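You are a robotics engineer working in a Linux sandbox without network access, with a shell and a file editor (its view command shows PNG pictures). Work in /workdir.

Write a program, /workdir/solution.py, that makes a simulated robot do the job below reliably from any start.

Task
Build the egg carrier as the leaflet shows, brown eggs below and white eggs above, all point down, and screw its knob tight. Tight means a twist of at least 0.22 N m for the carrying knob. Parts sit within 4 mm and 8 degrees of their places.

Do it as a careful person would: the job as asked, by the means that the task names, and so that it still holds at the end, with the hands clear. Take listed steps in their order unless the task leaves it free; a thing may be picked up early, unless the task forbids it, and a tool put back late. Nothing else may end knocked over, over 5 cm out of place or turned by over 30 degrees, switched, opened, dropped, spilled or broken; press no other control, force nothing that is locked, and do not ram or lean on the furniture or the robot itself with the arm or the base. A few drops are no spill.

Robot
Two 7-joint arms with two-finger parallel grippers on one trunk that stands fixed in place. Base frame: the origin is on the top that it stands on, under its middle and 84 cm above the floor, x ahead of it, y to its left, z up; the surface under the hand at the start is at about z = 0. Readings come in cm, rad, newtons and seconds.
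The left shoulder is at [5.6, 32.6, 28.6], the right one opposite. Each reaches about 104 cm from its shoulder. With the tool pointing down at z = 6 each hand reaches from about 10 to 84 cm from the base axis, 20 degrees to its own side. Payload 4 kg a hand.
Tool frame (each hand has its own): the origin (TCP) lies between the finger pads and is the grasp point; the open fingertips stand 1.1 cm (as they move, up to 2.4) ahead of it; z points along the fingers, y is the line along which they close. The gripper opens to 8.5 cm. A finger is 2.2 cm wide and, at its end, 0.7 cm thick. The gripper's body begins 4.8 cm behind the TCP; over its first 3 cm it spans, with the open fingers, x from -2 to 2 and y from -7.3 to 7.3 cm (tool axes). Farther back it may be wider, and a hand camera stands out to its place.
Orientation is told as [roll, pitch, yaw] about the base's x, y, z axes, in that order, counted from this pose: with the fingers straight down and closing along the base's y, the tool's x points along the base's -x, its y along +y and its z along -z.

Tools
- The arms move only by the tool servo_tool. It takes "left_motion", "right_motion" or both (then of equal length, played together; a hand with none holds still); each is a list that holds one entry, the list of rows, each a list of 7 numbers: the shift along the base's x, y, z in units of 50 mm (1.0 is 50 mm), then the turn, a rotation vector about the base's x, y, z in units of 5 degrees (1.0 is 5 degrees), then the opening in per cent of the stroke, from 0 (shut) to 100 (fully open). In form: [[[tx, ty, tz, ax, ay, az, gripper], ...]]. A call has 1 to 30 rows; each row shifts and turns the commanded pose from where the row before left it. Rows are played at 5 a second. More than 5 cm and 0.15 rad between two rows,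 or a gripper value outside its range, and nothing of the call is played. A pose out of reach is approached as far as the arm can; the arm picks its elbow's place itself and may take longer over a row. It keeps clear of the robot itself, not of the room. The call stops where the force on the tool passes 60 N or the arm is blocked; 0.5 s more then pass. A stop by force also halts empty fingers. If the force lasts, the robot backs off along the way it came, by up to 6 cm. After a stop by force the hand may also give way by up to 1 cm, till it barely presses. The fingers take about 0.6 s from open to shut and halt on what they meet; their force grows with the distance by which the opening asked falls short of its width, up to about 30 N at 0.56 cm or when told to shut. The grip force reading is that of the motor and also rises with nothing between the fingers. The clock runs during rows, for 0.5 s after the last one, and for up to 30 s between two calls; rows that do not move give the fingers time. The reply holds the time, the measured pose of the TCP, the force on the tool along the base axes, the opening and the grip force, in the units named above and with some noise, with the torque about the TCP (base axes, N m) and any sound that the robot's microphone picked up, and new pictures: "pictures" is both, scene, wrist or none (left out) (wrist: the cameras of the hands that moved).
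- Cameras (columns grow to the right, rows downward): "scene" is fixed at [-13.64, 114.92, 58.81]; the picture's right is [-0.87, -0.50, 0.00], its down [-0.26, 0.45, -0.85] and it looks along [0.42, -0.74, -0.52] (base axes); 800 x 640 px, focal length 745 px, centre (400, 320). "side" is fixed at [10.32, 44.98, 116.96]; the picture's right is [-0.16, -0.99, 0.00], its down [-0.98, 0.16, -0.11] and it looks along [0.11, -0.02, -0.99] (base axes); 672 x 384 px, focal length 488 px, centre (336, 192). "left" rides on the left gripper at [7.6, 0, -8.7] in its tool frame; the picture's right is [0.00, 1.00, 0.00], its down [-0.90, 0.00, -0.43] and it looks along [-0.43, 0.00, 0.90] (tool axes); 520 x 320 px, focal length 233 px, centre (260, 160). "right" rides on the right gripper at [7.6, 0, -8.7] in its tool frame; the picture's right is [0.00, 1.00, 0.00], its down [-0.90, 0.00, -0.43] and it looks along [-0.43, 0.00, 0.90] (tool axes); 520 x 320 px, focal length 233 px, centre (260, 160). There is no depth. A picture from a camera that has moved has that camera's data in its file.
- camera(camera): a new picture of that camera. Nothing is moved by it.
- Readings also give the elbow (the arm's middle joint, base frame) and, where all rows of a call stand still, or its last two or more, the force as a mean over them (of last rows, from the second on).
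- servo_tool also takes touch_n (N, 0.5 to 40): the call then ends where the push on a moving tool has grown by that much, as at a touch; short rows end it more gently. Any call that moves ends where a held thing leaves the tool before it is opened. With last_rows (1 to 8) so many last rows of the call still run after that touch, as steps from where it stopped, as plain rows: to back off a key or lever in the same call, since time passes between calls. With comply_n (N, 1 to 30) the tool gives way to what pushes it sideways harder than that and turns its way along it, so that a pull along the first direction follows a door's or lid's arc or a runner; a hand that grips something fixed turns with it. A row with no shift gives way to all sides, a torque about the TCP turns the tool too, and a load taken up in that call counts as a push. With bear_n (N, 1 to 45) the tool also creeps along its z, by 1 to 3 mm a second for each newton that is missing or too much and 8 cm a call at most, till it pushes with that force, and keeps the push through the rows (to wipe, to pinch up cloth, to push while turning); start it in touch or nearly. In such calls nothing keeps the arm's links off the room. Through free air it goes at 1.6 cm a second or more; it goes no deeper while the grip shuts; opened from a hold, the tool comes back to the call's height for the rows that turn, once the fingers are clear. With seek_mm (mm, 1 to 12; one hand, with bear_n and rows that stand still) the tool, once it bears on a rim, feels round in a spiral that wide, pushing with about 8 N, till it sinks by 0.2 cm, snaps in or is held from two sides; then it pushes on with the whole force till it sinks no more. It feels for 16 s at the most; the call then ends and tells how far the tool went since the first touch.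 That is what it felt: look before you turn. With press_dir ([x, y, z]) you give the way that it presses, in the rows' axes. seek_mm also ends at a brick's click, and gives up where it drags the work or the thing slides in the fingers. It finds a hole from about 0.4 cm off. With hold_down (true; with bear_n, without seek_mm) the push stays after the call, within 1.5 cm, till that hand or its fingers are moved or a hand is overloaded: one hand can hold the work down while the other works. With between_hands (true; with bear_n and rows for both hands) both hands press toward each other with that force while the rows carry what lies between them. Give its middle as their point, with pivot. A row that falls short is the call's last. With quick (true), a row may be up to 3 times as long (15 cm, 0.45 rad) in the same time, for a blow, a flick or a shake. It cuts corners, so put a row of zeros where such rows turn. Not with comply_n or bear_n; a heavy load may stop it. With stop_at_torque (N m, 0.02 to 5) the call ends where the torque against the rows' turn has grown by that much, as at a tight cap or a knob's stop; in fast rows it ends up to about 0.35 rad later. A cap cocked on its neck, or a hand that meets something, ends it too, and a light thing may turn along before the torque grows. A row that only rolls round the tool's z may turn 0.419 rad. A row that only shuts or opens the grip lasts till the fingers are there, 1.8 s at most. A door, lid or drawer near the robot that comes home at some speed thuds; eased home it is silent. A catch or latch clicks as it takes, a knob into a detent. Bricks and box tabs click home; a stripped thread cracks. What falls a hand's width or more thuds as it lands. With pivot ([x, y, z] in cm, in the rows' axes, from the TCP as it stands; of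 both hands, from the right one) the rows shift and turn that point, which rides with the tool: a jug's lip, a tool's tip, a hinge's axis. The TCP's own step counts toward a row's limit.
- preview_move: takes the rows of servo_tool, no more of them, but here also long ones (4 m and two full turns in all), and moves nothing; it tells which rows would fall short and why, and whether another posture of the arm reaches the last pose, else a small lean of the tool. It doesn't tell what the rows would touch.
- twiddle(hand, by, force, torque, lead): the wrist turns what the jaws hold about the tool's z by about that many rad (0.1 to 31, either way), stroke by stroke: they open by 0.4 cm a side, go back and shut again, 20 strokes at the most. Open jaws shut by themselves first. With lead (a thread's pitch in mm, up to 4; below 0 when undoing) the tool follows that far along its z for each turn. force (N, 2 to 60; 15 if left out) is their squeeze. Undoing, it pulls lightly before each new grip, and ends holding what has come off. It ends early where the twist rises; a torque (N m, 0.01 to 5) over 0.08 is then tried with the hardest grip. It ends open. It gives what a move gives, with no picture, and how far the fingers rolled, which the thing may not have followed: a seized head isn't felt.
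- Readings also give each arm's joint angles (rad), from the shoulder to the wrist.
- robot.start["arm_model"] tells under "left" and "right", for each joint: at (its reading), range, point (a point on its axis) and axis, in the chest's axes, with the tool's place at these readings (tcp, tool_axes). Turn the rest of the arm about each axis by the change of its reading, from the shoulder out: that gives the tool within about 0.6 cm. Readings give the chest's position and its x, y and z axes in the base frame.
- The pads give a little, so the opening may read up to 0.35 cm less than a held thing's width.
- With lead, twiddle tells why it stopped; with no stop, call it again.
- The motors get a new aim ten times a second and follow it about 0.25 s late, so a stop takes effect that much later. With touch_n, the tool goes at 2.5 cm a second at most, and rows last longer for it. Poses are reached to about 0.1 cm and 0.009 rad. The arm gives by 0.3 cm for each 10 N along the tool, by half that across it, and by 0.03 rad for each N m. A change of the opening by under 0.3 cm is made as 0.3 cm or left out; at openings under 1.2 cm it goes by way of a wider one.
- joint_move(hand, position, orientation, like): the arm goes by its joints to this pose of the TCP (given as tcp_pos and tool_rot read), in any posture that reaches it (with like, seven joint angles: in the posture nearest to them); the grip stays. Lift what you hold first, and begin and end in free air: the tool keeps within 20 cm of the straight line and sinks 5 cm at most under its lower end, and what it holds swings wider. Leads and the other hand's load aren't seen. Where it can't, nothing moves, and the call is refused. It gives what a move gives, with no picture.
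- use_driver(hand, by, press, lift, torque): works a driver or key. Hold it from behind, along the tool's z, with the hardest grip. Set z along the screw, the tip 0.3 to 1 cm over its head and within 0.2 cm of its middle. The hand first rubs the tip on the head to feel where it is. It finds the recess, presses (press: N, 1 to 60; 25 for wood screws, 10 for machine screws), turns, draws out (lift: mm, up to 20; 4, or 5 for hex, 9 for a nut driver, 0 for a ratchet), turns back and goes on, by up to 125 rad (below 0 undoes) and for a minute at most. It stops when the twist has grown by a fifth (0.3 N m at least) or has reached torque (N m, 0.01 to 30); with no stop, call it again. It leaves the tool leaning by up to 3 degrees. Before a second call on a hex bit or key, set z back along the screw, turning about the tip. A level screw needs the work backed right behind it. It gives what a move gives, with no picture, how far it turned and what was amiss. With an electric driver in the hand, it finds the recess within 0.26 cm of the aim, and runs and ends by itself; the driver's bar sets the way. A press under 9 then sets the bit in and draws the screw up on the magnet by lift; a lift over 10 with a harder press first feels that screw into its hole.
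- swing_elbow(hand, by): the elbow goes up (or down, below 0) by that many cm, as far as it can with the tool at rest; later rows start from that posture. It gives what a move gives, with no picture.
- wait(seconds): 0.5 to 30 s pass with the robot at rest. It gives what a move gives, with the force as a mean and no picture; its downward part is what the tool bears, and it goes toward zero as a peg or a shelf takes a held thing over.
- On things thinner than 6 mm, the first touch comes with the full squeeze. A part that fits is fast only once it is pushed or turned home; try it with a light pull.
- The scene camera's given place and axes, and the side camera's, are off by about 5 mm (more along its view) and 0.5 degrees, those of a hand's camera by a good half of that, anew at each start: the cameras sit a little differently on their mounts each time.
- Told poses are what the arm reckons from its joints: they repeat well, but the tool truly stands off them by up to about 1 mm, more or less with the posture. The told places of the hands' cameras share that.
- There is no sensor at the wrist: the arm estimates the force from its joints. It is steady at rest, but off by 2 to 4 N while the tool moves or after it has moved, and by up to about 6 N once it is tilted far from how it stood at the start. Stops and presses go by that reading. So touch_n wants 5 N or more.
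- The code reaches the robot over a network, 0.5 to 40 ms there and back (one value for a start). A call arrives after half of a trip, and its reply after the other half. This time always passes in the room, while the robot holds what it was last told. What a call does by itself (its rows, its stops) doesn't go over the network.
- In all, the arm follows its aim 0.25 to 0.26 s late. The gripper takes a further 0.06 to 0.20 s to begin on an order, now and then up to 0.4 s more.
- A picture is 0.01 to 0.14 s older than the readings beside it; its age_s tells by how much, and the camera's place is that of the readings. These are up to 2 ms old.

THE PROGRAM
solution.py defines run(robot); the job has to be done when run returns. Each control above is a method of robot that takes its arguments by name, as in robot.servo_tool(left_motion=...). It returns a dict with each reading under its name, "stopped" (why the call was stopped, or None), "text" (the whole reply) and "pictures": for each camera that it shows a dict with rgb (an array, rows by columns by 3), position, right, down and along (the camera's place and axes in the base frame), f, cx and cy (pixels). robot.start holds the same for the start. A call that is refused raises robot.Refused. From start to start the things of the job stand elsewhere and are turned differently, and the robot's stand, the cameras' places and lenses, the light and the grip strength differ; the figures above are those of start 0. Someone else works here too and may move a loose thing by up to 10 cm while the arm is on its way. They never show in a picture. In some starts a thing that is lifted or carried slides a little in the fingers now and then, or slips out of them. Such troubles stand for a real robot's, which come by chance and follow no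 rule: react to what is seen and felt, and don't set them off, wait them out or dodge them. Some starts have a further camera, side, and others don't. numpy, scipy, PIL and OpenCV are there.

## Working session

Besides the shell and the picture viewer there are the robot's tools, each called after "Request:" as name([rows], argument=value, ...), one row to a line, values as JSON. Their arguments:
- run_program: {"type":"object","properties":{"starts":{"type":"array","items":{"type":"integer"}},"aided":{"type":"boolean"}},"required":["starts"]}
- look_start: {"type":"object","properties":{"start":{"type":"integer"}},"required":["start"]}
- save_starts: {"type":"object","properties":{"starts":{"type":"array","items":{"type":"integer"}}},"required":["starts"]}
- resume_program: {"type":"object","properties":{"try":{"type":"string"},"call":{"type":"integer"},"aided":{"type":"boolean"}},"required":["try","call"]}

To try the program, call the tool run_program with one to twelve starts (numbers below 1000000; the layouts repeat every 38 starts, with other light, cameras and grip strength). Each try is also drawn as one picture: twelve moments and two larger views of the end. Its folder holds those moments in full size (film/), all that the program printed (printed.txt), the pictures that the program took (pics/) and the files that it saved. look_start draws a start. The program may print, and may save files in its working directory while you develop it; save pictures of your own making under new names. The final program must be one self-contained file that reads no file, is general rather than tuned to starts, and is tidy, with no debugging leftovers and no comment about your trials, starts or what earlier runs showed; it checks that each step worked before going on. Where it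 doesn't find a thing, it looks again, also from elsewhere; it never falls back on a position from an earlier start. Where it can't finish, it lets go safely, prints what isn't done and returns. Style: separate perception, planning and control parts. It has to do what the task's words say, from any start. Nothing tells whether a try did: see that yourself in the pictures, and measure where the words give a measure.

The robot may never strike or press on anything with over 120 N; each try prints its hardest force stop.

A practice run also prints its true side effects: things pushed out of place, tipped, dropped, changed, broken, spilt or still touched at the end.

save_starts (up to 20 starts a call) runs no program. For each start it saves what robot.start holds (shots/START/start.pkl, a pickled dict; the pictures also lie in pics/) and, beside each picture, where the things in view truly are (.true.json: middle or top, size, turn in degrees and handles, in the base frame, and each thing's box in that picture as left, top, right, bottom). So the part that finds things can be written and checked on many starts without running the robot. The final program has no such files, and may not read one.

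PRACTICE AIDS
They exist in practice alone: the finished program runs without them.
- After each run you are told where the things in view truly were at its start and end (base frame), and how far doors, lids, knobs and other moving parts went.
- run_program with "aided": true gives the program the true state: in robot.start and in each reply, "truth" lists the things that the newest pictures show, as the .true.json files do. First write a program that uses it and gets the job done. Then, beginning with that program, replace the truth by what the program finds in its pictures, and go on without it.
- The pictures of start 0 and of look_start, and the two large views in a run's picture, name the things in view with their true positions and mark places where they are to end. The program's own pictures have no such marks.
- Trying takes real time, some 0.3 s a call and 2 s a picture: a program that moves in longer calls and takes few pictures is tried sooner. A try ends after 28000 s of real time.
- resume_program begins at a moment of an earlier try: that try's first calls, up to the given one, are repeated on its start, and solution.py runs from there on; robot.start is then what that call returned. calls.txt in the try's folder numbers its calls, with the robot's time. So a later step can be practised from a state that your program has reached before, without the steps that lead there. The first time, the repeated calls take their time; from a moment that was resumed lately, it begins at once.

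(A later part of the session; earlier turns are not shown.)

```bash
cd /workdir && cat src/d1_outline.py src/d2_find.py
```

```text
# =============================================================================
# Perception: outlines in pictures
# =============================================================================

COLOURS = {     # ranges of hue (degrees), saturation and brightness
    "brown egg": ((8, 29), (0.27, 0.72), (0.08, 1.0)),
    "white egg": ((0, 360), (0.0, 0.33), (0.18, 1.0)),
    "short spacer": ((0, 360), (0.0, 0.3), (0.14, 1.0)),
    "long spacer": ((0, 360), (0.0, 0.3), (0.14, 1.0)),
    "plate": ((200, 240), (0.35, 1.0), (0.05, 1.0)),
    "lid": ((40, 68), (0.45, 1.0), (0.12, 1.0)),
    "knob": ((0, 360), (0.0, 0.45), (0.0, 0.42)),
    "stand": ((0, 360), (0.0, 0.5), (0.0, 1.0)),
    "tray": ((28.5, 40), (0.55, 1.0), (0.12, 1.0)),
}


def turned_outline(eyes, profile, step, centre=(0.0, 0.0)):
    """The edges that a turned profile shows to each of the eyes (n, 3).  Yields points (n, m, 3),
    the outward normals of their planes of sight, and which of them show."""
    profile, origin = np.array(profile, float), np.array([*centre, 0.0])
    runs = np.diff(profile, axis=0)
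    faces = unit(np.stack([runs[:, 1], -runs[:, 0]], 1))
    for k, (r, z) in enumerate(profile[1:-1]):
        out = circle(1.0, n=int(np.clip(2 * np.pi * r / step, 10, 22 / step)))
        points = origin + r * out + z * UP
        sight = eyes[:, None] - points
        before, after = (face[0] * out + face[1] * UP for face in faces[k:k + 2])
        first, second = (sight * before).sum(-1) > 0, (sight * after).sum(-1) > 0
        convex = runs[k, 0] * runs[k + 1, 1] > runs[k, 1] * runs[k + 1, 0]
        if r <= BORE and faces[k:k + 2, 0].min() < 0:
            shown = second if faces[k, 0] < 0 else first
        elif length(runs[k:k + 2]).min() > 0.45:
            shown = (first | second) & convex
        else:
            shown = (first != second) & convex
        normals = unit(np.cross(np.cross(UP, out), sight))
        normals *= np.where((normals * (before + after)).sum(-1, keepdims=True) < 0, -1, 1)
        yield np.broadcast_to(points, sight.shape), normals, shown
    for (r, low), (wider, rise) in zip(profile, runs):
        if wider == 0 and rise > 1.0:
            toward = (eyes - origin) * (1, 1, 0)
            cos = np.minimum(r / np.maximum(length(toward), 1e-9), 1.0)[:, None]
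            heights = np.linspace(low, low + rise, 3 + int(rise / step))[1:-1, None] * UP
            for side in (-1, 1):
                out = cos * unit(toward) + side * np.sqrt(1 - cos ** 2) * np.cross(UP, unit(toward))
                points = origin + r * out[:, None] + heights
                steep = length(toward) > r + 0.15 * np.abs(eyes[:, 2])
                yield points, np.broadcast_to(out[:, None], points.shape), np.tile(steep[:, None], len(heights))


def egg_outline(eyes, profile, step):
    r, z = np.array(profile).T
    rise = unit(np.stack([np.gradient(z), -np.gradient(r)], 1))[:, 1]
    toward = unit(eyes)[:, None]
    across = unit(np.cross(toward, (0.01, 0.02, 1.0)))
    cos, sin, _ = circle(1.0, n=round(16 / step)).T[..., None]
    ring, reach = cos * across + sin * np.cross(toward, across), 2.4
    for _ in range(2):
        lean = np.minimum(reach / length(eyes)[:, None, None], 0.9)
        normals = np.sqrt(1 - lean ** 2) * ring + lean * toward
        radius, height = (np.interp(normals[..., 2:], rise, values) for values in (r, z))
        points = radius * unit(normals * (1, 1, 0)) + height * UP
        reach = (points * normals).sum(-1, keepdims=True)
    return points, normals, np.ones(points.shape[:2], bool)


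def tray_outline(eyes, step):
    for out, along in ((X, Y), (-X, Y), (Y, X), (-Y, X)):
        half, facing = along @ TRAY_HALF, (eyes - out * TRAY_HALF) @ out > 0
        for edge, shown in ((out + UP, ~facing), (out - UP, facing)):
            points = edge * TRAY_HALF + np.arange(step - half, half, 1.5 * step)[:, None] * along
            normals = unit(np.cross(along, eyes[:, None] - points))
            normals *= np.where(normals @ edge < 0, -1, 1)[..., None]
            yield np.broadcast_to(points, normals.shape), normals, np.tile(shown[:, None], len(points))


def outline(kind, eyes, step):
    """Outline points of a kind of part in its own frame, for each eye: as turned_outline, joined."""
    shape, model = SHAPES[kind], Part(kind, np.zeros(3))

    def joined(pieces, solids=()):
        points, normals, shown = (np.concatenate(column, 1) for column in zip(*pieces))
        for solid in solids:
            shown &= solid.chord(points, eyes[:, None]) < 0.3
        return points, normals, shown

    if model.is_egg:
        return egg_outline(eyes, shape.profile, step)
    if kind == "tray":
        return joined(tray_outline(eyes, step))
    body = joined(turned_outline(eyes, shape.profile, step), [] if model.is_spacer else model.solids())
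    if not shape.hole_ring:
        return body
    r, (_, low, high) = shape.hole_radius, shape.drums[0]
    wall = (r + 1, high), (r, high), (r, low), (r + 1, low)
    rims = [rim for hole in model.holes() for rim in turned_outline(eyes, wall, 1.4 * step, hole[:2])]
    return joined([body, joined(rims, model.solids()[1:])])


def white_balanced(rgb):
    """The picture from 0 to 1, with the colour cast of its greyish areas taken out."""
    sample = rgb[::4, ::4].reshape(-1, 3)
    bright = sample.max(1)
    grey = sample[(sample.min(1) > 0.68 * bright) & (bright > 45) & (bright < 240)]
    cast = np.median(grey / grey.mean(1, keepdims=True), 0) if len(grey) > 100 else 1.0
    return np.clip(rgb / (255 * cast), 0, 1).astype(np.float32)


@dataclass
class Trace:
    """Outline points in a picture: the points and the normals of their planes of sight in the base
    frame, their pixels, the outward directions in the picture, pixels per cm, and which show."""
    points: np.ndarray
    normals: np.ndarray
    pixels: np.ndarray
    across: np.ndarray
    scale: np.ndarray
    shown: np.ndarray

    def only(self, keep):
        return Trace(*(value[keep] for value in vars(self).values()))


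class View:
    """A picture.  mount, which all pictures of a camera share, is the shift and turn by which the
    camera truly sits off its told place; cover are the solids of the robot that stood in sight."""

    def __init__(self, picture, mount, cover=(), opening=None):
        self.told_eye = np.array(picture["position"], float)
        self.told_axes = np.stack([picture[name] for name in ("right", "down", "along")], 1)
        self.f, self.centre = picture["f"], np.array([picture["cx"], picture["cy"]]) - 0.5
        self.mount, self.cover = mount, Obstacles(cover)
        rgb = cv2.GaussianBlur(np.asarray(picture["rgb"], np.float32), (0, 0), 0.7)
        self.tones, self.hsv = np.log(rgb + 30), cv2.cvtColor(white_balanced(rgb), cv2.COLOR_RGB2HSV)
        self.depth = np.full(rgb.shape[:2], np.inf, np.float32)
        if opening is not None:
            self._mask_hand(opening)
        self.depth[:3] = self.depth[-3:] = self.depth[:, :3] = self.depth[:, -3:] = -np.inf
        self._colours, self._grains = {}, {}

    def _mask_hand(self, opening):
        self.depth[-22:] = 0.0
        balls = hand_in_sight(opening)
        local = (balls[:, :3] - CAMERA_AT) @ CAMERA_AXES - self.mount[:3]
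        for (x, y, z), r in sorted(zip(local, balls[:, 3]), key=lambda ball: -ball[0][2]):
            u, v = self.centre + self.f * np.array([x, y]) / z
            cv2.circle(self.depth, (round(u), round(v)), round(self.f * r / z) + 3, float(z - r), -1)

    @property
    def eye(self):
        return self.told_eye + self.told_axes @ self.mount[:3]

    @property
    def axes(self):
        return self.told_axes @ turn(self.mount[3:])

    def project(self, points):
        """Pixels and depths of the points, and which of them are in the picture and clear of the hand."""
        local = (points - self.eye) @ self.axes
        depth = np.maximum(local[..., 2], 1e-3)
        pixels = self.centre + self.f * local[..., :2] / depth[..., None]
        return pixels, depth, (depth > 2) & (depth < self.at(self.depth, pixels))

    def at(self, image, pixels):
        """The values of an image at the nearest pixels."""
        u, v = np.moveaxis(np.clip(pixels + 0.5, 0, np.array(image.shape[1::-1]) - 1).astype(int), -1, 0)
        return image[v, u]

    def sees(self, points, room):
        seen = self.project(points)[2]
        seen[seen] = ~(room.hide(points[seen], self.eye) | self.cover.hide(points[seen], self.eye))
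        return seen

    def traces(self, kind, centres, R, step):
        """The outlines of a kind of part, turned by R, at each of the centres; near ones share theirs."""
        _, first, cell = np.unique(np.round(centres / 4) @ (1e6, 1e3, 1), return_index=True, return_inverse=True)
        points, normals, shown = outline(kind, (self.eye - centres[first]) @ R, step)
        order = np.arange(len(first))[:, None], np.argsort(~shown, 1, kind="stable")[:, :shown.sum(1).max()]
        points, normals, shown = points[order] @ R.T, normals[order] @ R.T, shown[order]
        flat = (normals @ self.axes)[..., :2]
        points = centres[:, None] + points[cell]
        pixels, depth, clear = self.project(points)
        scale = self.f / (depth * length(flat)[cell] + 1e-6)
        return Trace(points, normals[cell], pixels, unit(flat)[cell], scale, shown[cell] & clear)

    def trace(self, part, room, step=0.3):
        """The outline points of a part that nothing hides."""
        trace = self.traces(part.kind, part.p[None], part.R, step)
        trace = trace.only(trace.shown)
        return trace.only(self.sees(trace.points, room))

    def colour(self, kind):
        """Where the picture has the colour of this kind of part."""
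        if kind not in self._colours:
            low, high = np.array(COLOURS[kind]).T
            self._colours[kind] = ((self.hsv >= low - 1e-4) & (self.hsv <= high + 1e-4)).all(-1)
        return self._colours[kind]

    def grain(self, blur):
        """The edges within about so many pixels: their doubled direction (two layers) and their clarity."""
        blur = round(2 * blur) / 2
        if blur not in self._grains:
            gx, gy = (cv2.Sobel(self.tones, -1, dx, 1 - dx, scale=0.125) for dx in (1, 0))
            tensor = np.dstack([(gx * gx - gy * gy).sum(-1), (2 * gx * gy).sum(-1), (gx * gx + gy * gy).sum(-1)])
            gain = np.exp(-2 * self.tones.mean(-1))
            noise = 4 * np.percentile((tensor[..., 2] / gain)[::4, ::4], 35) * gain + 0.02 ** 2
            tensor, noise = (cv2.GaussianBlur(layer, (0, 0), blur) for layer in (tensor, noise))
            self._grains[blur] = (tensor / (tensor[..., 2] + noise)[..., None]).astype(np.float16)
        return self._grains[blur]

    def hints(self, kind, points, size):
        """At which of the points the picture has the kind's colour and edges that run in several
        directions, within the size."""
        pixels, depth, clear = self.project(points)
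        blur = np.clip(round(0.6 * size * self.f / np.median(depth[clear] if clear.any() else depth)), 2, 16)
        coloured = cv2.GaussianBlur(self.colour(kind).astype(np.float32), (0, 0), 1.5 * blur)
        grain = self.at(self.grain(blur), pixels).astype(float)
        return (self.at(coloured, pixels) > 0.22) & (grain[:, 2] - length(grain[:, :2]) > 0.3)

    def agreement(self, kind, trace, blur=0.5):
        """For each outline point, from 0 to 1: does an edge of the right run and colour lie there?"""
        x, y = np.moveaxis(trace.across, -1, 0)
        edge = (self.at(self.grain(blur), trace.pixels)[..., :2] * np.stack([x * x - y * y, 2 * x * y], -1)).sum(-1)
        inside = self.at(self.colour(kind), trace.pixels - (2.0 + blur) * trace.across)
        return np.clip(edge, 0, 1) * np.where(inside, 1.0, 0.25)

    def edges(self, kind, trace, reach):
        """How many pixels outward of each outline point the likeliest edge lies, and its weight."""
        offsets = np.arange(-2 * round(reach) - 3, 2 * round(reach) + 4) / 2
        pixels = (trace.pixels[:, None] + offsets[:, None] * trace.across[:, None]).astype(np.float32)
        tones = cv2.remap(self.tones, pixels[..., 0], pixels[..., 1], cv2.INTER_LINEAR, borderMode=cv2.BORDER_REPLICATE)
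        slope = length(tones[:, 2:] - tones[:, :-2])
        before, peak, after, offsets = slope[:, :-2], slope[:, 1:-1], slope[:, 2:], offsets[2:-2]
        inside = self.at(self.colour(kind), pixels[:, 2:-2] - 2.5 * trace.across[:, None])
        weight = ((peak >= before) & (peak > after)) * peak ** 2 / (peak ** 2 + 0.06 ** 2) * np.where(inside, 1.0, 0.2)
        best = np.arange(len(peak)), np.argmax(weight * np.sqrt(peak) * np.exp(-(1.4 * offsets / reach) ** 2), 1)
        fraction = 0.25 * (before - after)[best] / np.minimum((before - 2 * peak + after)[best], -1e-6)
        return offsets[best[1]] + np.clip(fraction, -0.25, 0.25), weight[best]


def adjust(parts, spreads, views, rooms, reaches, mounts=(), frame=np.eye(3), pivot=0.0):
    """Moves the parts, and the given camera mounts, until the outlines lie on the pictures' edges.
    A part's spread tells how far it may be off: three shifts and three turns, along the frame's axes
    and about a pivot so far up its own axis.  Parts beyond the last spread ride on the first part.
    Each round looks for edges within its reach (cm).  Returns the moved parts."""
    bodies = [k if k < len(spreads) else 0 for k in range(len(parts))]
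    stiffness = np.concatenate([*spreads, *[MOUNT_SPREAD] * len(mounts)]) ** -2.0
    moved = np.zeros(len(stiffness))
    for reach in reaches:
        pivots = [part.at(pivot * UP) for part in parts]
        rows = [row for part, k, room in zip(parts, bodies, rooms) for view in views
                for row in _edge_rows(part, pivots[k], k, view, room, reach, mounts, len(moved))]
        if not rows:
            break
        J, miss, weight, slack = (np.concatenate(column) for column in zip(*rows))
        for k in range(2 * len(spreads)):
            J[:, 3 * k:3 * k + 3] = J[:, 3 * k:3 * k + 3] @ frame
        step = np.zeros(len(moved))
        for tolerance in (0.8, 0.5, 0.35, 0.3):
            trust = weight / (1 + ((miss - J @ step) / (tolerance * slack)) ** 2) ** 2 / (0.4 * slack) ** 2
            normal = J.T @ (J * trust[:, None]) + np.diag(stiffness)
            step = np.linalg.solve(normal, J.T @ (trust * miss) - stiffness * moved)
        moved += step
        changes = step.reshape(-1, 2, 3)
        parts = [part.turned(turn(frame @ changes[k, 1]), pivots[k]).shifted(frame @ changes[k, 0])
                 for part, k in zip(parts, bodies)]
        for mount, change in zip(mounts, changes[len(spreads):]):
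            mount += change.ravel()
    return parts


def _edge_rows(part, pivot, index, view, room, reach, mounts, size):
    """What one view's edges say about one part: derivatives, misses, weights and reach, in pixels."""
    trace = view.trace(part, room)
    if len(trace.points) > 4:
        slack = np.clip(reach * np.median(trace.scale), 1.5, 16)
        miss, weight = view.edges(part.kind, trace, slack)
        pull, J = trace.normals * trace.scale[:, None], np.zeros((len(miss), size))
        J[:, 6 * index:6 * index + 6] = np.hstack([pull, np.cross(trace.points - pivot, pull)])
        for k, mount in enumerate(mounts):
            if mount is view.mount:
                first, lever = size - 6 * (len(mounts) - k), np.cross(trace.points - view.eye, pull)
                J[:, first:first + 6] = -np.hstack([pull @ view.axes, lever @ view.axes])
        yield J, miss, weight, np.full(len(miss), slack)


MOUNT_SPREAD = np.array([0.4, 0.4, 0.6, 0.008, 0.008, 0.008])


def tally(view, kind, trace, blur=0.5):
    """For six sides of an outline: the sum of its points' agreement, and their number."""
    side = np.argmax(trace.normals @ circle(1.0, n=6).T, -1)
    members = (side[..., None] == np.arange(6)) & trace.shown[..., None]
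    return np.array([(view.agreement(kind, trace, blur)[..., None] * members).sum(-2), members.sum(-2)])


def all_round(tallies):
    """From 0 to 1: how well an outline is borne out on all of its sides.  Little of it in sight counts as poor."""
    return np.exp(np.log((tallies[0] + 0.4) / (tallies[1] + 1.5)).mean(-1))


def support(part, views, room):
    return all_round(sum(tally(view, part.kind, view.trace(part, room)) for view in views))
# =============================================================================
# Perception: finding and measuring the parts
# =============================================================================

FREE_SPREAD = np.array([0.8, 0.8, 0.3, 0.3, 0.3, 0.3])
RESTING_SPREAD = np.array([0.6, 0.6, 0.02, 0.003, 0.003, 0.3])
FAR_REACHES, NEAR_REACHES = (0.9, 0.6, 0.4, 0.25, 0.15), (0.3, 0.15, 0.1)
SEARCH_GROUPS = (      # the kinds, largest first; the pitch of the search; the support that leaves no doubt
    (("plate", "lid"), 0.7, 0.5),
    (("brown egg", "white egg"), 0.5, 0.45),
    (("knob", "long spacer", "short spacer"), 0.4, 0.55),
)


def patch(middle, reach, pitch):
    """A level square of points."""
    x, y = grid(*[np.arange(-reach, reach + 1e-6, pitch)] * 2)
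    return middle + np.stack([x, y, 0 * x], 1)


def resting_turns(kind):
    """The orientations in which a kind of part may rest, as finely as the search needs them."""
    if kind in ("tray", "stand"):
        return [np.eye(3)]
    if SHAPES[kind].hole_ring:
        return list(spin(np.arange(0, 60, 12)))
    leans = {"knob": ((90, 10), (180, 1)), "long spacer": ((90, 16), (50, 12))}.get(kind, ((90, 12),))
    turns = [spin(360 * k / n) @ turn(np.radians(lean) * Y) for lean, n in leans for k in range(n)]
    return [np.eye(3)] + [R for R in turns if kind == "knob" or R[:, 2] @ (0.01, 1, 3) > 0]


def likely_places(kind, views, room, spots, tolerance):
    """Yields the parts, resting on the spots, whose outlines the views show best within the tolerance."""
    shape = SHAPES[kind]
    size = max(shape.radius, 0.75 * shape.half_height) if shape.radius < 3 else 0.6 * shape.radius
    middles = spots + (2.2 if kind in ("tray", "stand") else min(1.5, shape.half_height)) * UP
    seen = np.array([view.sees(middles, room) for view in views])
    hinted = kind == "tray" or np.array([view.hints(kind, middles, size) for view in views])
    keep = (seen & hinted).sum(0) >= np.maximum(0.45 * seen.sum(0), 1)
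    spots, seen, turns = spots[keep], seen[:, keep], np.array(resting_turns(kind))
    centres = np.array([spots + Part(kind, UP, R).drop() * UP for R in turns])
    tallies = np.zeros((2, len(turns), len(spots), 6))
    for view, rows in zip(views, seen):
        for k, R in enumerate(turns if rows.any() else ()):
            trace = view.traces(kind, centres[k, rows], R, 0.4 + 0.16 * shape.radius)
            tallies[:, k, rows] += tally(view, kind, trace, np.clip(tolerance * np.median(trace.scale), 1, 8))
    score = all_round(tallies)
    while score.size and score.max() > 0.28:
        k, best = np.unravel_index(np.argmax(score), score.shape)
        yield Part(kind, centres[k, best], turns[k])
        alike = (np.abs(turns[:, :, 2] @ turns[k, :, 2]) > 0.75) | (shape.radius > 2)
        score[np.ix_(alike, length(spots - spots[best]) < 0.7 * shape.radius + 0.5)] = 0


def fit(part, spread, views, room, reaches):
    return adjust([part], [spread], views, [room], reaches)[0]


def misfit(part, views, room):
    """From 0 to 1: how far the edges in the pictures lie off the part's outline."""
    traces = [(view, trace) for view in views for trace in [view.trace(part, room)] if len(trace.points)]
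    if not traces:
        return 1.0
    miss, weight = np.hstack([view.edges(part.kind, trace, 2.5) for view, trace in traces])
    return 1 - np.mean(weight / (1 + (miss / 0.8) ** 2))


def settled(part, world, leeway=10):
    """The part in the resting pose next to its own, and how far it may be off that; None if none is near."""
    axis = part.axis
    if part.is_egg:
        seats = world.holes() + EGG_SEAT * UP
        seat = seats[np.argmin(length(seats - part.p))]
        if length(seat - part.p) < 1.0:
            spread = np.array([0.15, 0.15, 0.05, 0.3, 0.3, 0.3])
            upright = Part(part.kind, part.p * (1, 1, 0) + seat * UP)
            return (upright, spread * (1, 1, 1, 0.03, 0.03, 1)) if part.lean < 1.5 * leeway else (part, spread)
    if min(part.lean, 180 - part.lean) < leeway:
        axis = UP * np.sign(axis[2])
    elif not part.is_egg:
        if abs(part.lean - 90) > leeway:
            return None
        axis = unit(axis * (1, 1, 0))
    rested = Part(part.kind, part.p.copy(), upright_to(axis) @ upright_to(part.axis).T @ part.R)
    levels = [world.floor(part.p, reach) + rested.drop() for reach in (-0.5, 0, part.shape.radius)]
    rested.p[2] = min(levels, key=lambda level: abs(level - part.p[2]))
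    if abs(rested.p[2] - part.p[2]) > min(0.06 * leeway, 0.6):
        return None
    rolls = part.is_egg and abs(axis[2]) < 1
    return rested, np.array([0.6, 0.6, 0.08, 0.2, 0.2, 0.2]) if rolls else RESTING_SPREAD


def measure(part, views, room, world, reaches=FAR_REACHES):
    """The pose, near the given one, that fits the views best; a resting pose if it fits nearly as well as any."""
    free = fit(part, FREE_SPREAD, views, room, reaches)
    if part.is_egg and free.lean > 30:
        ends = [fit(replace(free, R=R), FREE_SPREAD, views, room, reaches) for R in (free.R, free.R @ upright_to(-UP))]
        free = part = min(ends, key=lambda egg: misfit(egg, views, room))
    rests = [fit(*rest, views, room, rounds) for start, rounds in ((part, reaches), (free, NEAR_REACHES))
             for rest in [settled(start, world, 18)] if rest]
    return min([free] + rests, key=lambda pose: misfit(pose, views, room) + 0.06 * (pose is free))


def overlap(a, b):
    """How deep two parts reach into each other."""
    balls = np.vstack([a.balls(), [*a.p, 0.5]])
    return -Obstacles(b.solids()).clearance(balls[None, :, :3], balls[:, 3])[0]


def detect(group, views, world, area=None, lenience=0.0):
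    """Looks for the group's missing parts in the views, on the spots of the area (a middle and a
    radius), and adds them to the world.  Returns the finds that remain in doubt, the likeliest first."""
    kinds, pitch, sure = group
    room, spots, doubts = world.room(), world.spots(pitch, area), []
    spots = spots[room.clearance(spots[:, None] + 1.3 * UP, np.zeros(1)) > 0.5]

    def apart(part):
        return all(overlap(part, other) < 0.5 for other in world.parts() if other is not world.tray)

    for kind in kinds:
        places = spots.copy()
        if kind.endswith("egg"):
            seats = world.holes() + (EGG_SEAT - SHAPES[kind].half_height) * UP
            places = np.vstack([spots[spots[:, 2] <= MAT_TOP], seats])
        elif SHAPES[kind].hole_ring:
            places[:, 2] = world.floor(spots, 3.0)
        guesses = filter(apart, likely_places(kind, views, room, places, 0.6 * pitch))
        for _ in range(world.missing(kind) + 6):
            guess = world.missing(kind) and next(guesses, None)
            if guess:
                part = measure(guess, views, world.room(), world)
                score = support(part, views, world.room())
                if score > sure + 0.1 and apart(part):
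                    world.loose.append(part)
                else:
                    doubts.append((score, part))
    remaining = []
    for score, part in sorted(doubts, key=lambda doubt: -doubt[0]):
        if world.missing(part.kind) and apart(part) and score > 0.3:
            (world.loose if support(part, views, world.room()) > sure - lenience else remaining).append(part)
    return [part for part in remaining if world.missing(part.kind) and apart(part)]


def best_place(kind, views, room, spots):
    """The tray or the stand on one of the spots, or None."""
    spread = RESTING_SPREAD * (3, 3, 1, 1, 1, 0.01)
    guesses = islice(likely_places(kind, views, room, spots, 0.5), 3)
    found = [fit(guess, spread, views, room, FAR_REACHES) for guess in guesses]
    return max(found, key=lambda part: support(part, views, room), default=None)


def find_tray(view):
    """The egg tray, which is the largest orange thing in a picture of the counter, or None."""
    orange = cv2.morphologyEx(view.colour("tray").astype(np.uint8), cv2.MORPH_OPEN, np.ones((5, 5), np.uint8))
    if orange.sum() < 500:
        return None
    ray = view.axes @ [*(np.median(np.argwhere(orange), 0)[::-1] - view.centre) / view.f, 1]
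    middle = view.eye + ray * (MAT_TOP + TRAY_HALF[2] - view.eye[2]) / ray[2]
    return best_place("tray", [view], Obstacles([]), patch(middle - TRAY_HALF[2] * UP, 11, 0.7))


def calibrate(world, views, reaches):
    """Fits the cameras' mounts and all parts at once, with the parts that rest on something kept on it."""
    parts = [part for part in world.parts() if part not in world.built]
    fixed = RESTING_SPREAD * (1, 1, 1, 0.3, 0.3, 0.03)
    starts = [(settled(part, world, 5) or (part, FREE_SPREAD)) if part in world.loose else (part, fixed)
              for part in parts]
    mounts = list({id(view.mount): view.mount for view in views}.values())
    fitted = adjust(*zip(*starts), views, [world.room(part) for part in parts], reaches, mounts)
    for part, pose in zip(parts, fitted):
        part.take_pose(pose)
    world.kitchen = Kitchen(world.tray)
```

```bash
cd /workdir && cat src/f_arm.py src/g_rig.py
```

```text
# =============================================================================
# Control: one arm
# =============================================================================

EGG_SQUEEZE = 0.4       # an egg is held by asking for this much less than its width


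class Lost(Exception):
    """A part isn't where it was thought to be, or has left the hand, near the given place."""

    def __init__(self, place):
        super().__init__("a part was lost from sight")
        self.place = place


class Stuck(Exception):
    """The job cannot go on."""


def leg(start, end, step):
    """Tool poses on the straight way from one pose to another, at most step cm apart."""
    (p, R), (next_p, next_R) = start, end
    twist = turn_between(R, next_R)
    rows = int(max(length(next_p - p) / step, length(twist) / min(0.1, 0.15 * step))) + 1
    return [(p + t * (next_p - p), turn(t * twist) @ R) for t in np.arange(1, rows + 1) / rows]


class Arm:
    """One arm: its readings and its moves.  aim is the commanded pose of the tool, asked the commanded
    opening, and held the part in the fingers, in the tool frame."""

    def __init__(self, robot, side):
        self.robot, self.side = robot, side
        self.chain = Chain(robot.start["arm_model"][side], np.array(robot.start["chest position"]))
        self.mount, self.held = np.zeros(6), None
        self._note(robot.start)
        self.asked = self.width

    def _note(self, reply, aim=None):
        """Takes in a reply, and tells whether the tool got to the aim."""
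        side = self.side
        CLOCK[:2] = reply["time_s"], CLOCK[1] + (reply is not self.robot.start)  # DEV
        self.q, self.p = np.array(reply[f"{side}_joint angles"]), np.array(reply[f"{side}_tcp_pos"])
        self.R = Rotation.from_euler("xyz", reply[f"{side}_tool_rot"]).as_matrix() @ TOOL_DOWN
        self.width, self.torque = reply[f"{side}_gripper_width"], np.array(reply[f"{side}_torque"])
        self.stopped = reply.get("stopped")
        extras(reply)  # DEV
        there = (bool(aim) and not self.stopped and length(self.p - aim[0]) < 0.4
                 and length(turn_between(self.R, aim[1])) < 0.04)
        self.aim = aim if there else (self.p, self.R)
        if not there and reply is not self.robot.start: log('    arm', self.p, aim and self.p - aim[0], 'F', reply[f"{side}_force"], 'T', self.torque, 'w', self.width, '|', str(self.stopped).replace('(left hand): the force on the tool changed by as much as was asked; the commanded pose now lies on the row\'s line', 'touch')[:130], ' '.join(l for l in reply['text'].split('\n') if l.startswith(('fingers', 'strokes'))))  # DEV
        if self.held is not None and not self._feels_something():
            self._check_hold()
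        return there

    def _feels_something(self):
        return self.width > self.asked + 0.12

    def _check_hold(self):
        """The fingers have closed in: shuts them a little more, to tell a part that slid from one that is gone."""
        part, self.held, stopped = self.held, None, self.stopped
        log('  loose in hand', self.width, self.asked, stopped)  # DEV
        if self.asked > 0.3:
            self.fingers(self.asked - 0.3)
        if not self._feels_something():
            log('  SLIPPED', self.p, self.width)  # DEV
            raise Lost(self.p)
        self.held, self.stopped = part, stopped

    def body(self):
        """The balls of the hand and of what it holds."""
        balls = hand_body(self.width)
        return balls if self.held is None else np.vstack([balls, self.held.balls()])

    def solids(self):
        return arm_solids(self.chain, self.q)

    def picture(self):
        reply = self.robot.camera(camera=self.side)
        TRUTH[:] = reply.get('truth') or []; CLOCK[1] += 1; CLOCK[2] += 1  # DEV
        return reply["pictures"][self.side]

    def play(self, poses, **options):
        """Moves the tool through the poses, one a row.  Tells whether it got to the last; a call
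        that gives way or bears down has no such goal."""
        for first in range(0, len(poses), 30):
            rows, (p, R) = [], self.aim
            for next_p, next_R in poses[first:first + 30]:
                step = np.hstack([(next_p - p) / 5, np.degrees(turn_between(R, next_R)) / 5])
                rows.append([*step.tolist(), float(np.clip(100 * self.asked / 8.5, 0, 100))])
                p, R = next_p, next_R
            reply = self.robot.servo_tool(**{f"{self.side}_motion": [rows]}, **options)
            if not self._note(reply, None if {"comply_n", "bear_n"} & set(options) else (p, R)):
                return False
        return True

    def line(self, p, R=None, step=2.0, **options):
        """Moves the tool straight to a pose, by at most step cm a row."""
        return self.play(leg(self.aim, (p, self.aim[1] if R is None else R), step), **options)

    def lower(self, drop, slow, step=0.25, touch=7):
        """Goes down by the drop, the last stretch slowly, till it is stopped twice at one height by a
        touch.  Returns how much of the way is left."""
        end, R = self.aim[0] - drop * UP, self.aim[1]
        left = np.inf
        for _ in range(4):
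            brake = end + np.clip(self.aim[0][2] - end[2], 0, slow) * UP, R
            if self.play(leg(self.aim, brake, 0.5) + leg(brake, (end, R), step), touch_n=touch):
                return 0.0
            before, left = left, self.p[2] - end[2]
            if before - left < 0.15 or left < 0.1:
                break
        return left

    def seek(self):
        """Feels round on a rim for the hole, and pushes on down into it."""
        self.play([self.aim] * 2, bear_n=8, seek_mm=4, press_dir=[0, 0, -1])

    def fingers(self, opening):
        self.asked = opening
        self.play([self.aim])

    def grip(self, part, width):
        """Shuts the fingers on a part, lightly on an egg.  Tells whether they met it at about that width."""
        self.fingers(width - EGG_SQUEEZE if part.is_egg else 0.0)
        while part.is_egg and self.width < self.asked + 0.22 and self.asked > part.shape.grip[0] - 0.35:
            self.fingers(self.asked - 0.3)
        return self._feels_something() and part.shape.grip[0] - 0.5 < self.width < width + 0.4

    def release(self, opening):
        self.held = None
        self.fingers(opening)

    def twiddle(self, by, torque, lead):
        """Turns what lies between the fingers, stroke by stroke; they end open.  Returns the twist
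        that stopped it, or 0."""
        self.held = None
        self._note(self.robot.twiddle(hand=self.side, by=by, force=20, torque=torque, lead=lead))
        self.asked, reason = self.width, self.stopped or ""
        if "rose to the torque" in reason:
            return torque
        slip = re.search(r"at about ([\d.]+) N m", reason)
        return float(slip[1]) if slip else 0.0

    def swing(self, q):
        """Goes to a posture by the joints.  Tells whether the tool got to its pose."""
        (p,), (R,), _, _ = self.chain.frames(q)
        was = dict(call=CLOCK[1] + 1, side=self.side, a=self.q.tolist(), b=q.tolist(), t=CLOCK[0], held=self.held and self.held.kind)  # DEV
        reply = self.robot.joint_move(hand=self.side, position=p.tolist(), like=q.tolist(),
                                      orientation=Rotation.from_matrix(R @ TOOL_DOWN).as_euler("xyz").tolist())
        print(json.dumps(dict(was, got=reply[f"{self.side}_joint angles"], dt=reply['time_s'] - was['t'], cpu=time.process_time(), stopped=reply['stopped'])), file=open('moves.txt', 'a'))  # DEV
        return self._note(reply, (p, R))
# =============================================================================
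# Control: the robot in the scene
# =============================================================================

LONGEST_SWING = 0.5     # rad, of any joint in one call


class Rig:
    """The two arms in the scene: the left one looks and works, the right one stands aside.  views
    are the pictures taken since a part last moved."""

    def __init__(self, robot):
        self.robot = robot
        self.arm, self.idle = Arm(robot, "left"), Arm(robot, "right")
        self.world, self.views = None, []

    def fixtures(self, arm):
        return CAMERA_MAST + (self.idle if arm is self.arm else self.arm).solids()

    def space(self, arm):
        """Where an arm may travel: clear of all that is known, and above all that may lie about."""
        origin = self.world.kitchen.origin
        height = LOW_LAYER if self.world.stand else MAT_TOP + POST_LENGTH + 1.5
        layer = box(origin + (-35, -70, -5), origin + (45, 33, height))
        return Space(arm.chain, self.world.solids() + self.fixtures(arm) + [layer], shyness=1.7)

    def planner(self, part):
        return Planner(self.world, self.arm.chain, self.arm.q, self.fixtures(self.arm), part)

    def room(self, *without):
        """What may hide the given parts from the hand camera."""
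        held = [] if self.arm.held is None else self.arm.held.moved(self.arm.p, self.arm.R).solids()
        return Obstacles(self.world.solids(without) + held)

    def travel(self, postures, arm=None):
        """Takes an arm to the first of the postures that it can get to.  Returns its number, or None."""
        arm = arm or self.arm
        space = self.space(arm)
        for number, q in enumerate(postures):
            for _ in range(4):
                before, way = arm.q, route(space, arm.body(), arm.q, q)
                if way is not None and all(self._swing(arm, space, stop) for stop in way):
                    return number
                log('  no way', way and len(way), arm.q, q)  # DEV
                if arm.stopped or joint_distance(arm.q, before) < 0.02:
                    break
        return None

    def _swing(self, arm, space, goal):
        """One straight joint motion, in pieces so short that the robot has no cause for a way of its
        own.  Each piece has to be still free from where the elbow has settled."""
        pieces = 1 + int(np.abs(goal - arm.q).max() / LONGEST_SWING)
        for q in np.linspace(arm.q, goal, pieces + 1)[1:]:
            gaps = space.gaps_along(arm.q, q, arm.body())
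            if gaps.min() < min(gaps[0], gaps[-1], 0.4) - 0.3:
                log('    way closed', gaps.min(), gaps[0], gaps[-1])  # DEV
                return False
            try:
                if not arm.swing(q):
                    return False
            except self.robot.Refused:
                log('    refused', arm.q, q)  # DEV
                if not self._glide(arm, space, q):
                    return False
        return True

    @staticmethod
    def _glide(arm, space, q):
        """A piece that the robot refuses to make by the joints is made by the tool's poses."""
        poses = list(zip(*arm.chain.frames(np.linspace(arm.q, q, 2 * len(joint_line(arm.q, q)))[1:])[:2]))
        _, gap, slack = space.follow(arm.q[None], [(p[None], R[None]) for p, R in poses])
        return gap[0] > 0.6 and slack[0] > 0.03 and arm.play(poses)

    def rest(self, arm):
        return self.travel(plan_rest(self.space(arm), arm.q, arm.body()), arm) is not None

    def snap(self):
        arm = self.arm
        view = View(arm.picture(), arm.mount, self.fixtures(arm) + arm.solids()[:-2], arm.width)
        self.views = self.views[-23:] + [view]
        print(json.dumps(dict(n=CLOCK[2], call=CLOCK[1], q=arm.q.tolist(), p=arm.p.tolist(), R=arm.R.tolist(), width=arm.width, held=arm.held and (arm.held.kind, arm.held.p.tolist(), arm.held.R.tolist()), truth=[(t['name'], t['centre'], t['tilt'], t['yaw']) for t in TRUTH])), file=open('snaps.txt', 'a'))  # DEV
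        return view

    def look_at(self, targets, distance, times=1, steepest=90):
        """Takes pictures of the target points from about that far, each from a new side."""
        arm, views = self.arm, []
        room = Obstacles(self.world.solids() + self.fixtures(arm) + column(arm.chain))
        for _ in range(times):
            postures = plan_look(self.space(arm), arm.q, arm.body(), room, targets, distance, steepest, self.views)
            if self.travel(postures) is not None:
                views.append(self.snap())
        return views

    def look_round(self, parts, distance, times, steepest=60):
        """Takes pictures of the parts from several sides."""
        sides = np.vstack([circle(1.0, 0.35, 6), UP])
        points = [part.p + sides * ((min(part.shape.radius, 5) + 0.3) * (X + Y) + part.drop() * UP) for part in parts]
        return self.look_at(np.vstack(points), distance, times, steepest)


class Scout:
    """Looks for parts, and keeps the rig's world true to what it sees."""

    def __init__(self, rig):
        self.rig = rig

    def survey(self):
        """Finds the tray, the stand and the loose parts, and learns how the hand camera sits."""
        rig = self.rig
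        rig.world = World(self._first_sight())
        rig.rest(rig.idle)
        for _ in range(3):
            self._sweep()
            if self._find_fixtures():
                break
        else:
            raise Stuck("the tray or the stand wasn't found")
        world = rig.world
        calibrate(world, rig.views, FAR_REACHES)
        rig.look_at(world.stand.at(np.vstack([circle(5.0, 0.6, 6), [(0, 0, 8), (0, 0, 14), (0, 0, 19)]])), 24, 2)
        for group in SEARCH_GROUPS:
            self._search(group)
            calibrate(world, rig.views, (0.4, 0.25, 0.15))
        log('mount', rig.arm.mount * (1, 1, 1, 57, 57, 57), 'missing', [k for k in set(BILL) if world.missing(k)])  # DEV
        for part in world.parts(): log('   ', tell(part), support(part, rig.views, world.room(part)))  # DEV

    def _first_sight(self):
        """Roughly where the tray is, from the pictures at the start or, with the hand moved, from new ones."""
        rig, finds = self.rig, []
        pictures = rig.robot.start["pictures"]
        for aside in (12, -24, 12):
            views = [View(picture, np.zeros(6)) for picture in pictures.values()]
            trays = zip(map(find_tray, views), views)
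            finds += [(support(tray, [view], Obstacles([])), tray) for tray, view in trays if tray]
            log('tray', [(round(float(s), 2), t.p) for s, t in finds])  # DEV
            if any(score > 0.3 for score, _ in finds):
                break
            rig.arm.line(rig.arm.p + aside * Y - 3 * X, touch_n=10)
            pictures = rig.robot.camera(camera="scene")["pictures"]
        if not finds:
            raise Stuck("the egg tray wasn't found")
        return max(finds, key=lambda find: find[0])[1]

    def _sweep(self):
        """Looks over the whole counter, there and back."""
        world = self.rig.world
        spots = world.spots(4.0) + 2 * UP
        for middle in (-4, -26, -50, -72, -72, -50, -26, -4):
            self.rig.look_at(spots[np.abs(spots[:, 1] - world.tray.p[1] - middle) < 15], 33)

    def _find_fixtures(self):
        rig, room = self.rig, Obstacles([])
        tray = best_place("tray", rig.views, room, patch(rig.world.tray.p * (1, 1, 0) + MAT_TOP * UP, 5.6, 0.7))
        if tray:
            rig.world = world = World(tray)
            stand = best_place("stand", rig.views, world.room(), patch(world.kitchen.origin + MAT_TOP * UP, 7, 0.7))
            log('fixtures', tray.p, support(tray, rig.views, room), stand and (stand.p, support(stand, rig.views, world.room())))  # DEV
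            world.stand = stand if stand and support(stand, rig.views, world.room()) > 0.2 else None
        return rig.world.stand is not None

    def _search(self, group, area=None):
        """Finds the group's missing parts in the views, with closer looks at what is in doubt."""
        rig = self.rig
        if any(map(rig.world.missing, group[0])):
            for doubt in detect(group, rig.views, rig.world, area)[:3]:
                if rig.world.missing(doubt.kind):
                    log('doubt', tell(doubt), support(doubt, rig.views, rig.world.room()))  # DEV
                    close = rig.look_round([doubt], 18 + doubt.shape.radius, 3)
                    detect(group, close or rig.views, rig.world, (doubt.p, 3.0), lenience=0.08)

    def find(self, kinds, near=None):
        """Looks for the missing parts of these kinds: round a place, if one is given, then everywhere."""
        rig, world = self.rig, self.rig.world
        rig.views = []
        for area in ([] if near is None else [(near, 13.0), (near, 22.0)]) + [None, None]:
            if not any(map(world.missing, kinds)):
                break
            if area:
                spots = world.spots(3.0, area) + 2 * UP
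                if not len(spots) or not rig.look_at(spots, 13 + area[1], 3):
                    continue
            else:
                self._sweep()
            self.follow(world.tray, rig.views, far=True)
            self.drop_stale(world.loose, rig.views)
            known = list(world.loose)  # DEV
            for group in SEARCH_GROUPS:
                self._search(group, area)
            log('found', area and area[1], [tell(part) for part in world.loose if part not in known], 'missing', [k for k in set(BILL) if world.missing(k)])  # DEV

    def follow(self, base, views, far=False):
        """Notes where the views show the tray or the stand to be, with all that rides on it."""
        group = self.rig.world.riding_on(base)
        solids = self.rig.room(*group).solids
        for part, pose in zip(group, slid(group, views, solids) or far and moved_away(group, views, solids) or ()):
            part.take_pose(pose)

    def sees_stand(self, view):
        """Whether the picture leaves it likely that the stand is still in its place."""
        group = self.rig.world.riding_on(self.rig.world.stand)
        log('  stand', group_presence(group, [view], self.rig.room(*group).solids))  # DEV
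        return group_presence(group, [view], self.rig.room(*group).solids) > LIKELY

    def recheck_stand(self):
        """Measures the stand's place anew, from above its post's height.  Returns how far it has moved."""
        rig, world = self.rig, self.rig.world
        stand, before, world.stand = world.stand, world.stand.p, None
        try:
            views = rig.look_at(stand.at(np.vstack([circle(11.0, 0.6, 8), circle(5.0, 10.0, 4)])), 34, 3)
        finally:
            world.stand = stand
        if views:
            self.follow(stand, views, far=True)
        return stand.p - before

    def drop_stale(self, parts, views):
        """Forgets those of the parts that the views show to be gone, and returns them."""
        gone = [part for part in parts if presence(part, views, self.rig.room(part), 1.0) < GONE]
        for part in gone:
            log('  GONE', tell(part), presence(part, views, self.rig.room(part), 1.0))  # DEV
            self.rig.world.forget(part)
        return gone

    def examine(self, part):
        """Measures a loose part anew, from close by."""
        rig, room = self.rig, self.rig.room(part)
        views = rig.look_round([part], 16 + part.shape.radius, 3)
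        if views:
            seen = measure(part, views, room, rig.world)
            log('  examined', tell(seen), 'was', part.p, part.lean, 'presence', presence(seen, views, room), 'misfit', misfit(seen, views, room))  # DEV
            if presence(seen, views, room) < THERE:
                rig.world.forget(part)
                raise Lost(part.p)
            part.take_pose(seen)

    def inspect_tier(self):
        """Looks at the uppermost plate's eggs from several sides, and closer at those in doubt.
        Returns each one that doesn't sit well, with how it was seen: None if it is gone."""
        rig, world = self.rig, self.rig.world
        tier = world.tier()
        views = rig.look_round(tier[1:], 21, 4, steepest=40) or rig.views
        world.turn_round_post(tier, turn_on_post(tier, views, [rig.room(part) for part in tier]))

        def faults(share):
            eggs = in_holes(tier, views, [rig.room(part) for part in tier])
            return [(egg, seen) for egg, seen in zip(tier[1:], eggs) if not sits_well(seen, egg, share)]

        doubtful = faults(0.9)
        for egg, _ in doubtful:
            views = views + rig.look_round([egg], 17, 3, steepest=35)
        return doubtful and faults(1.05)
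```

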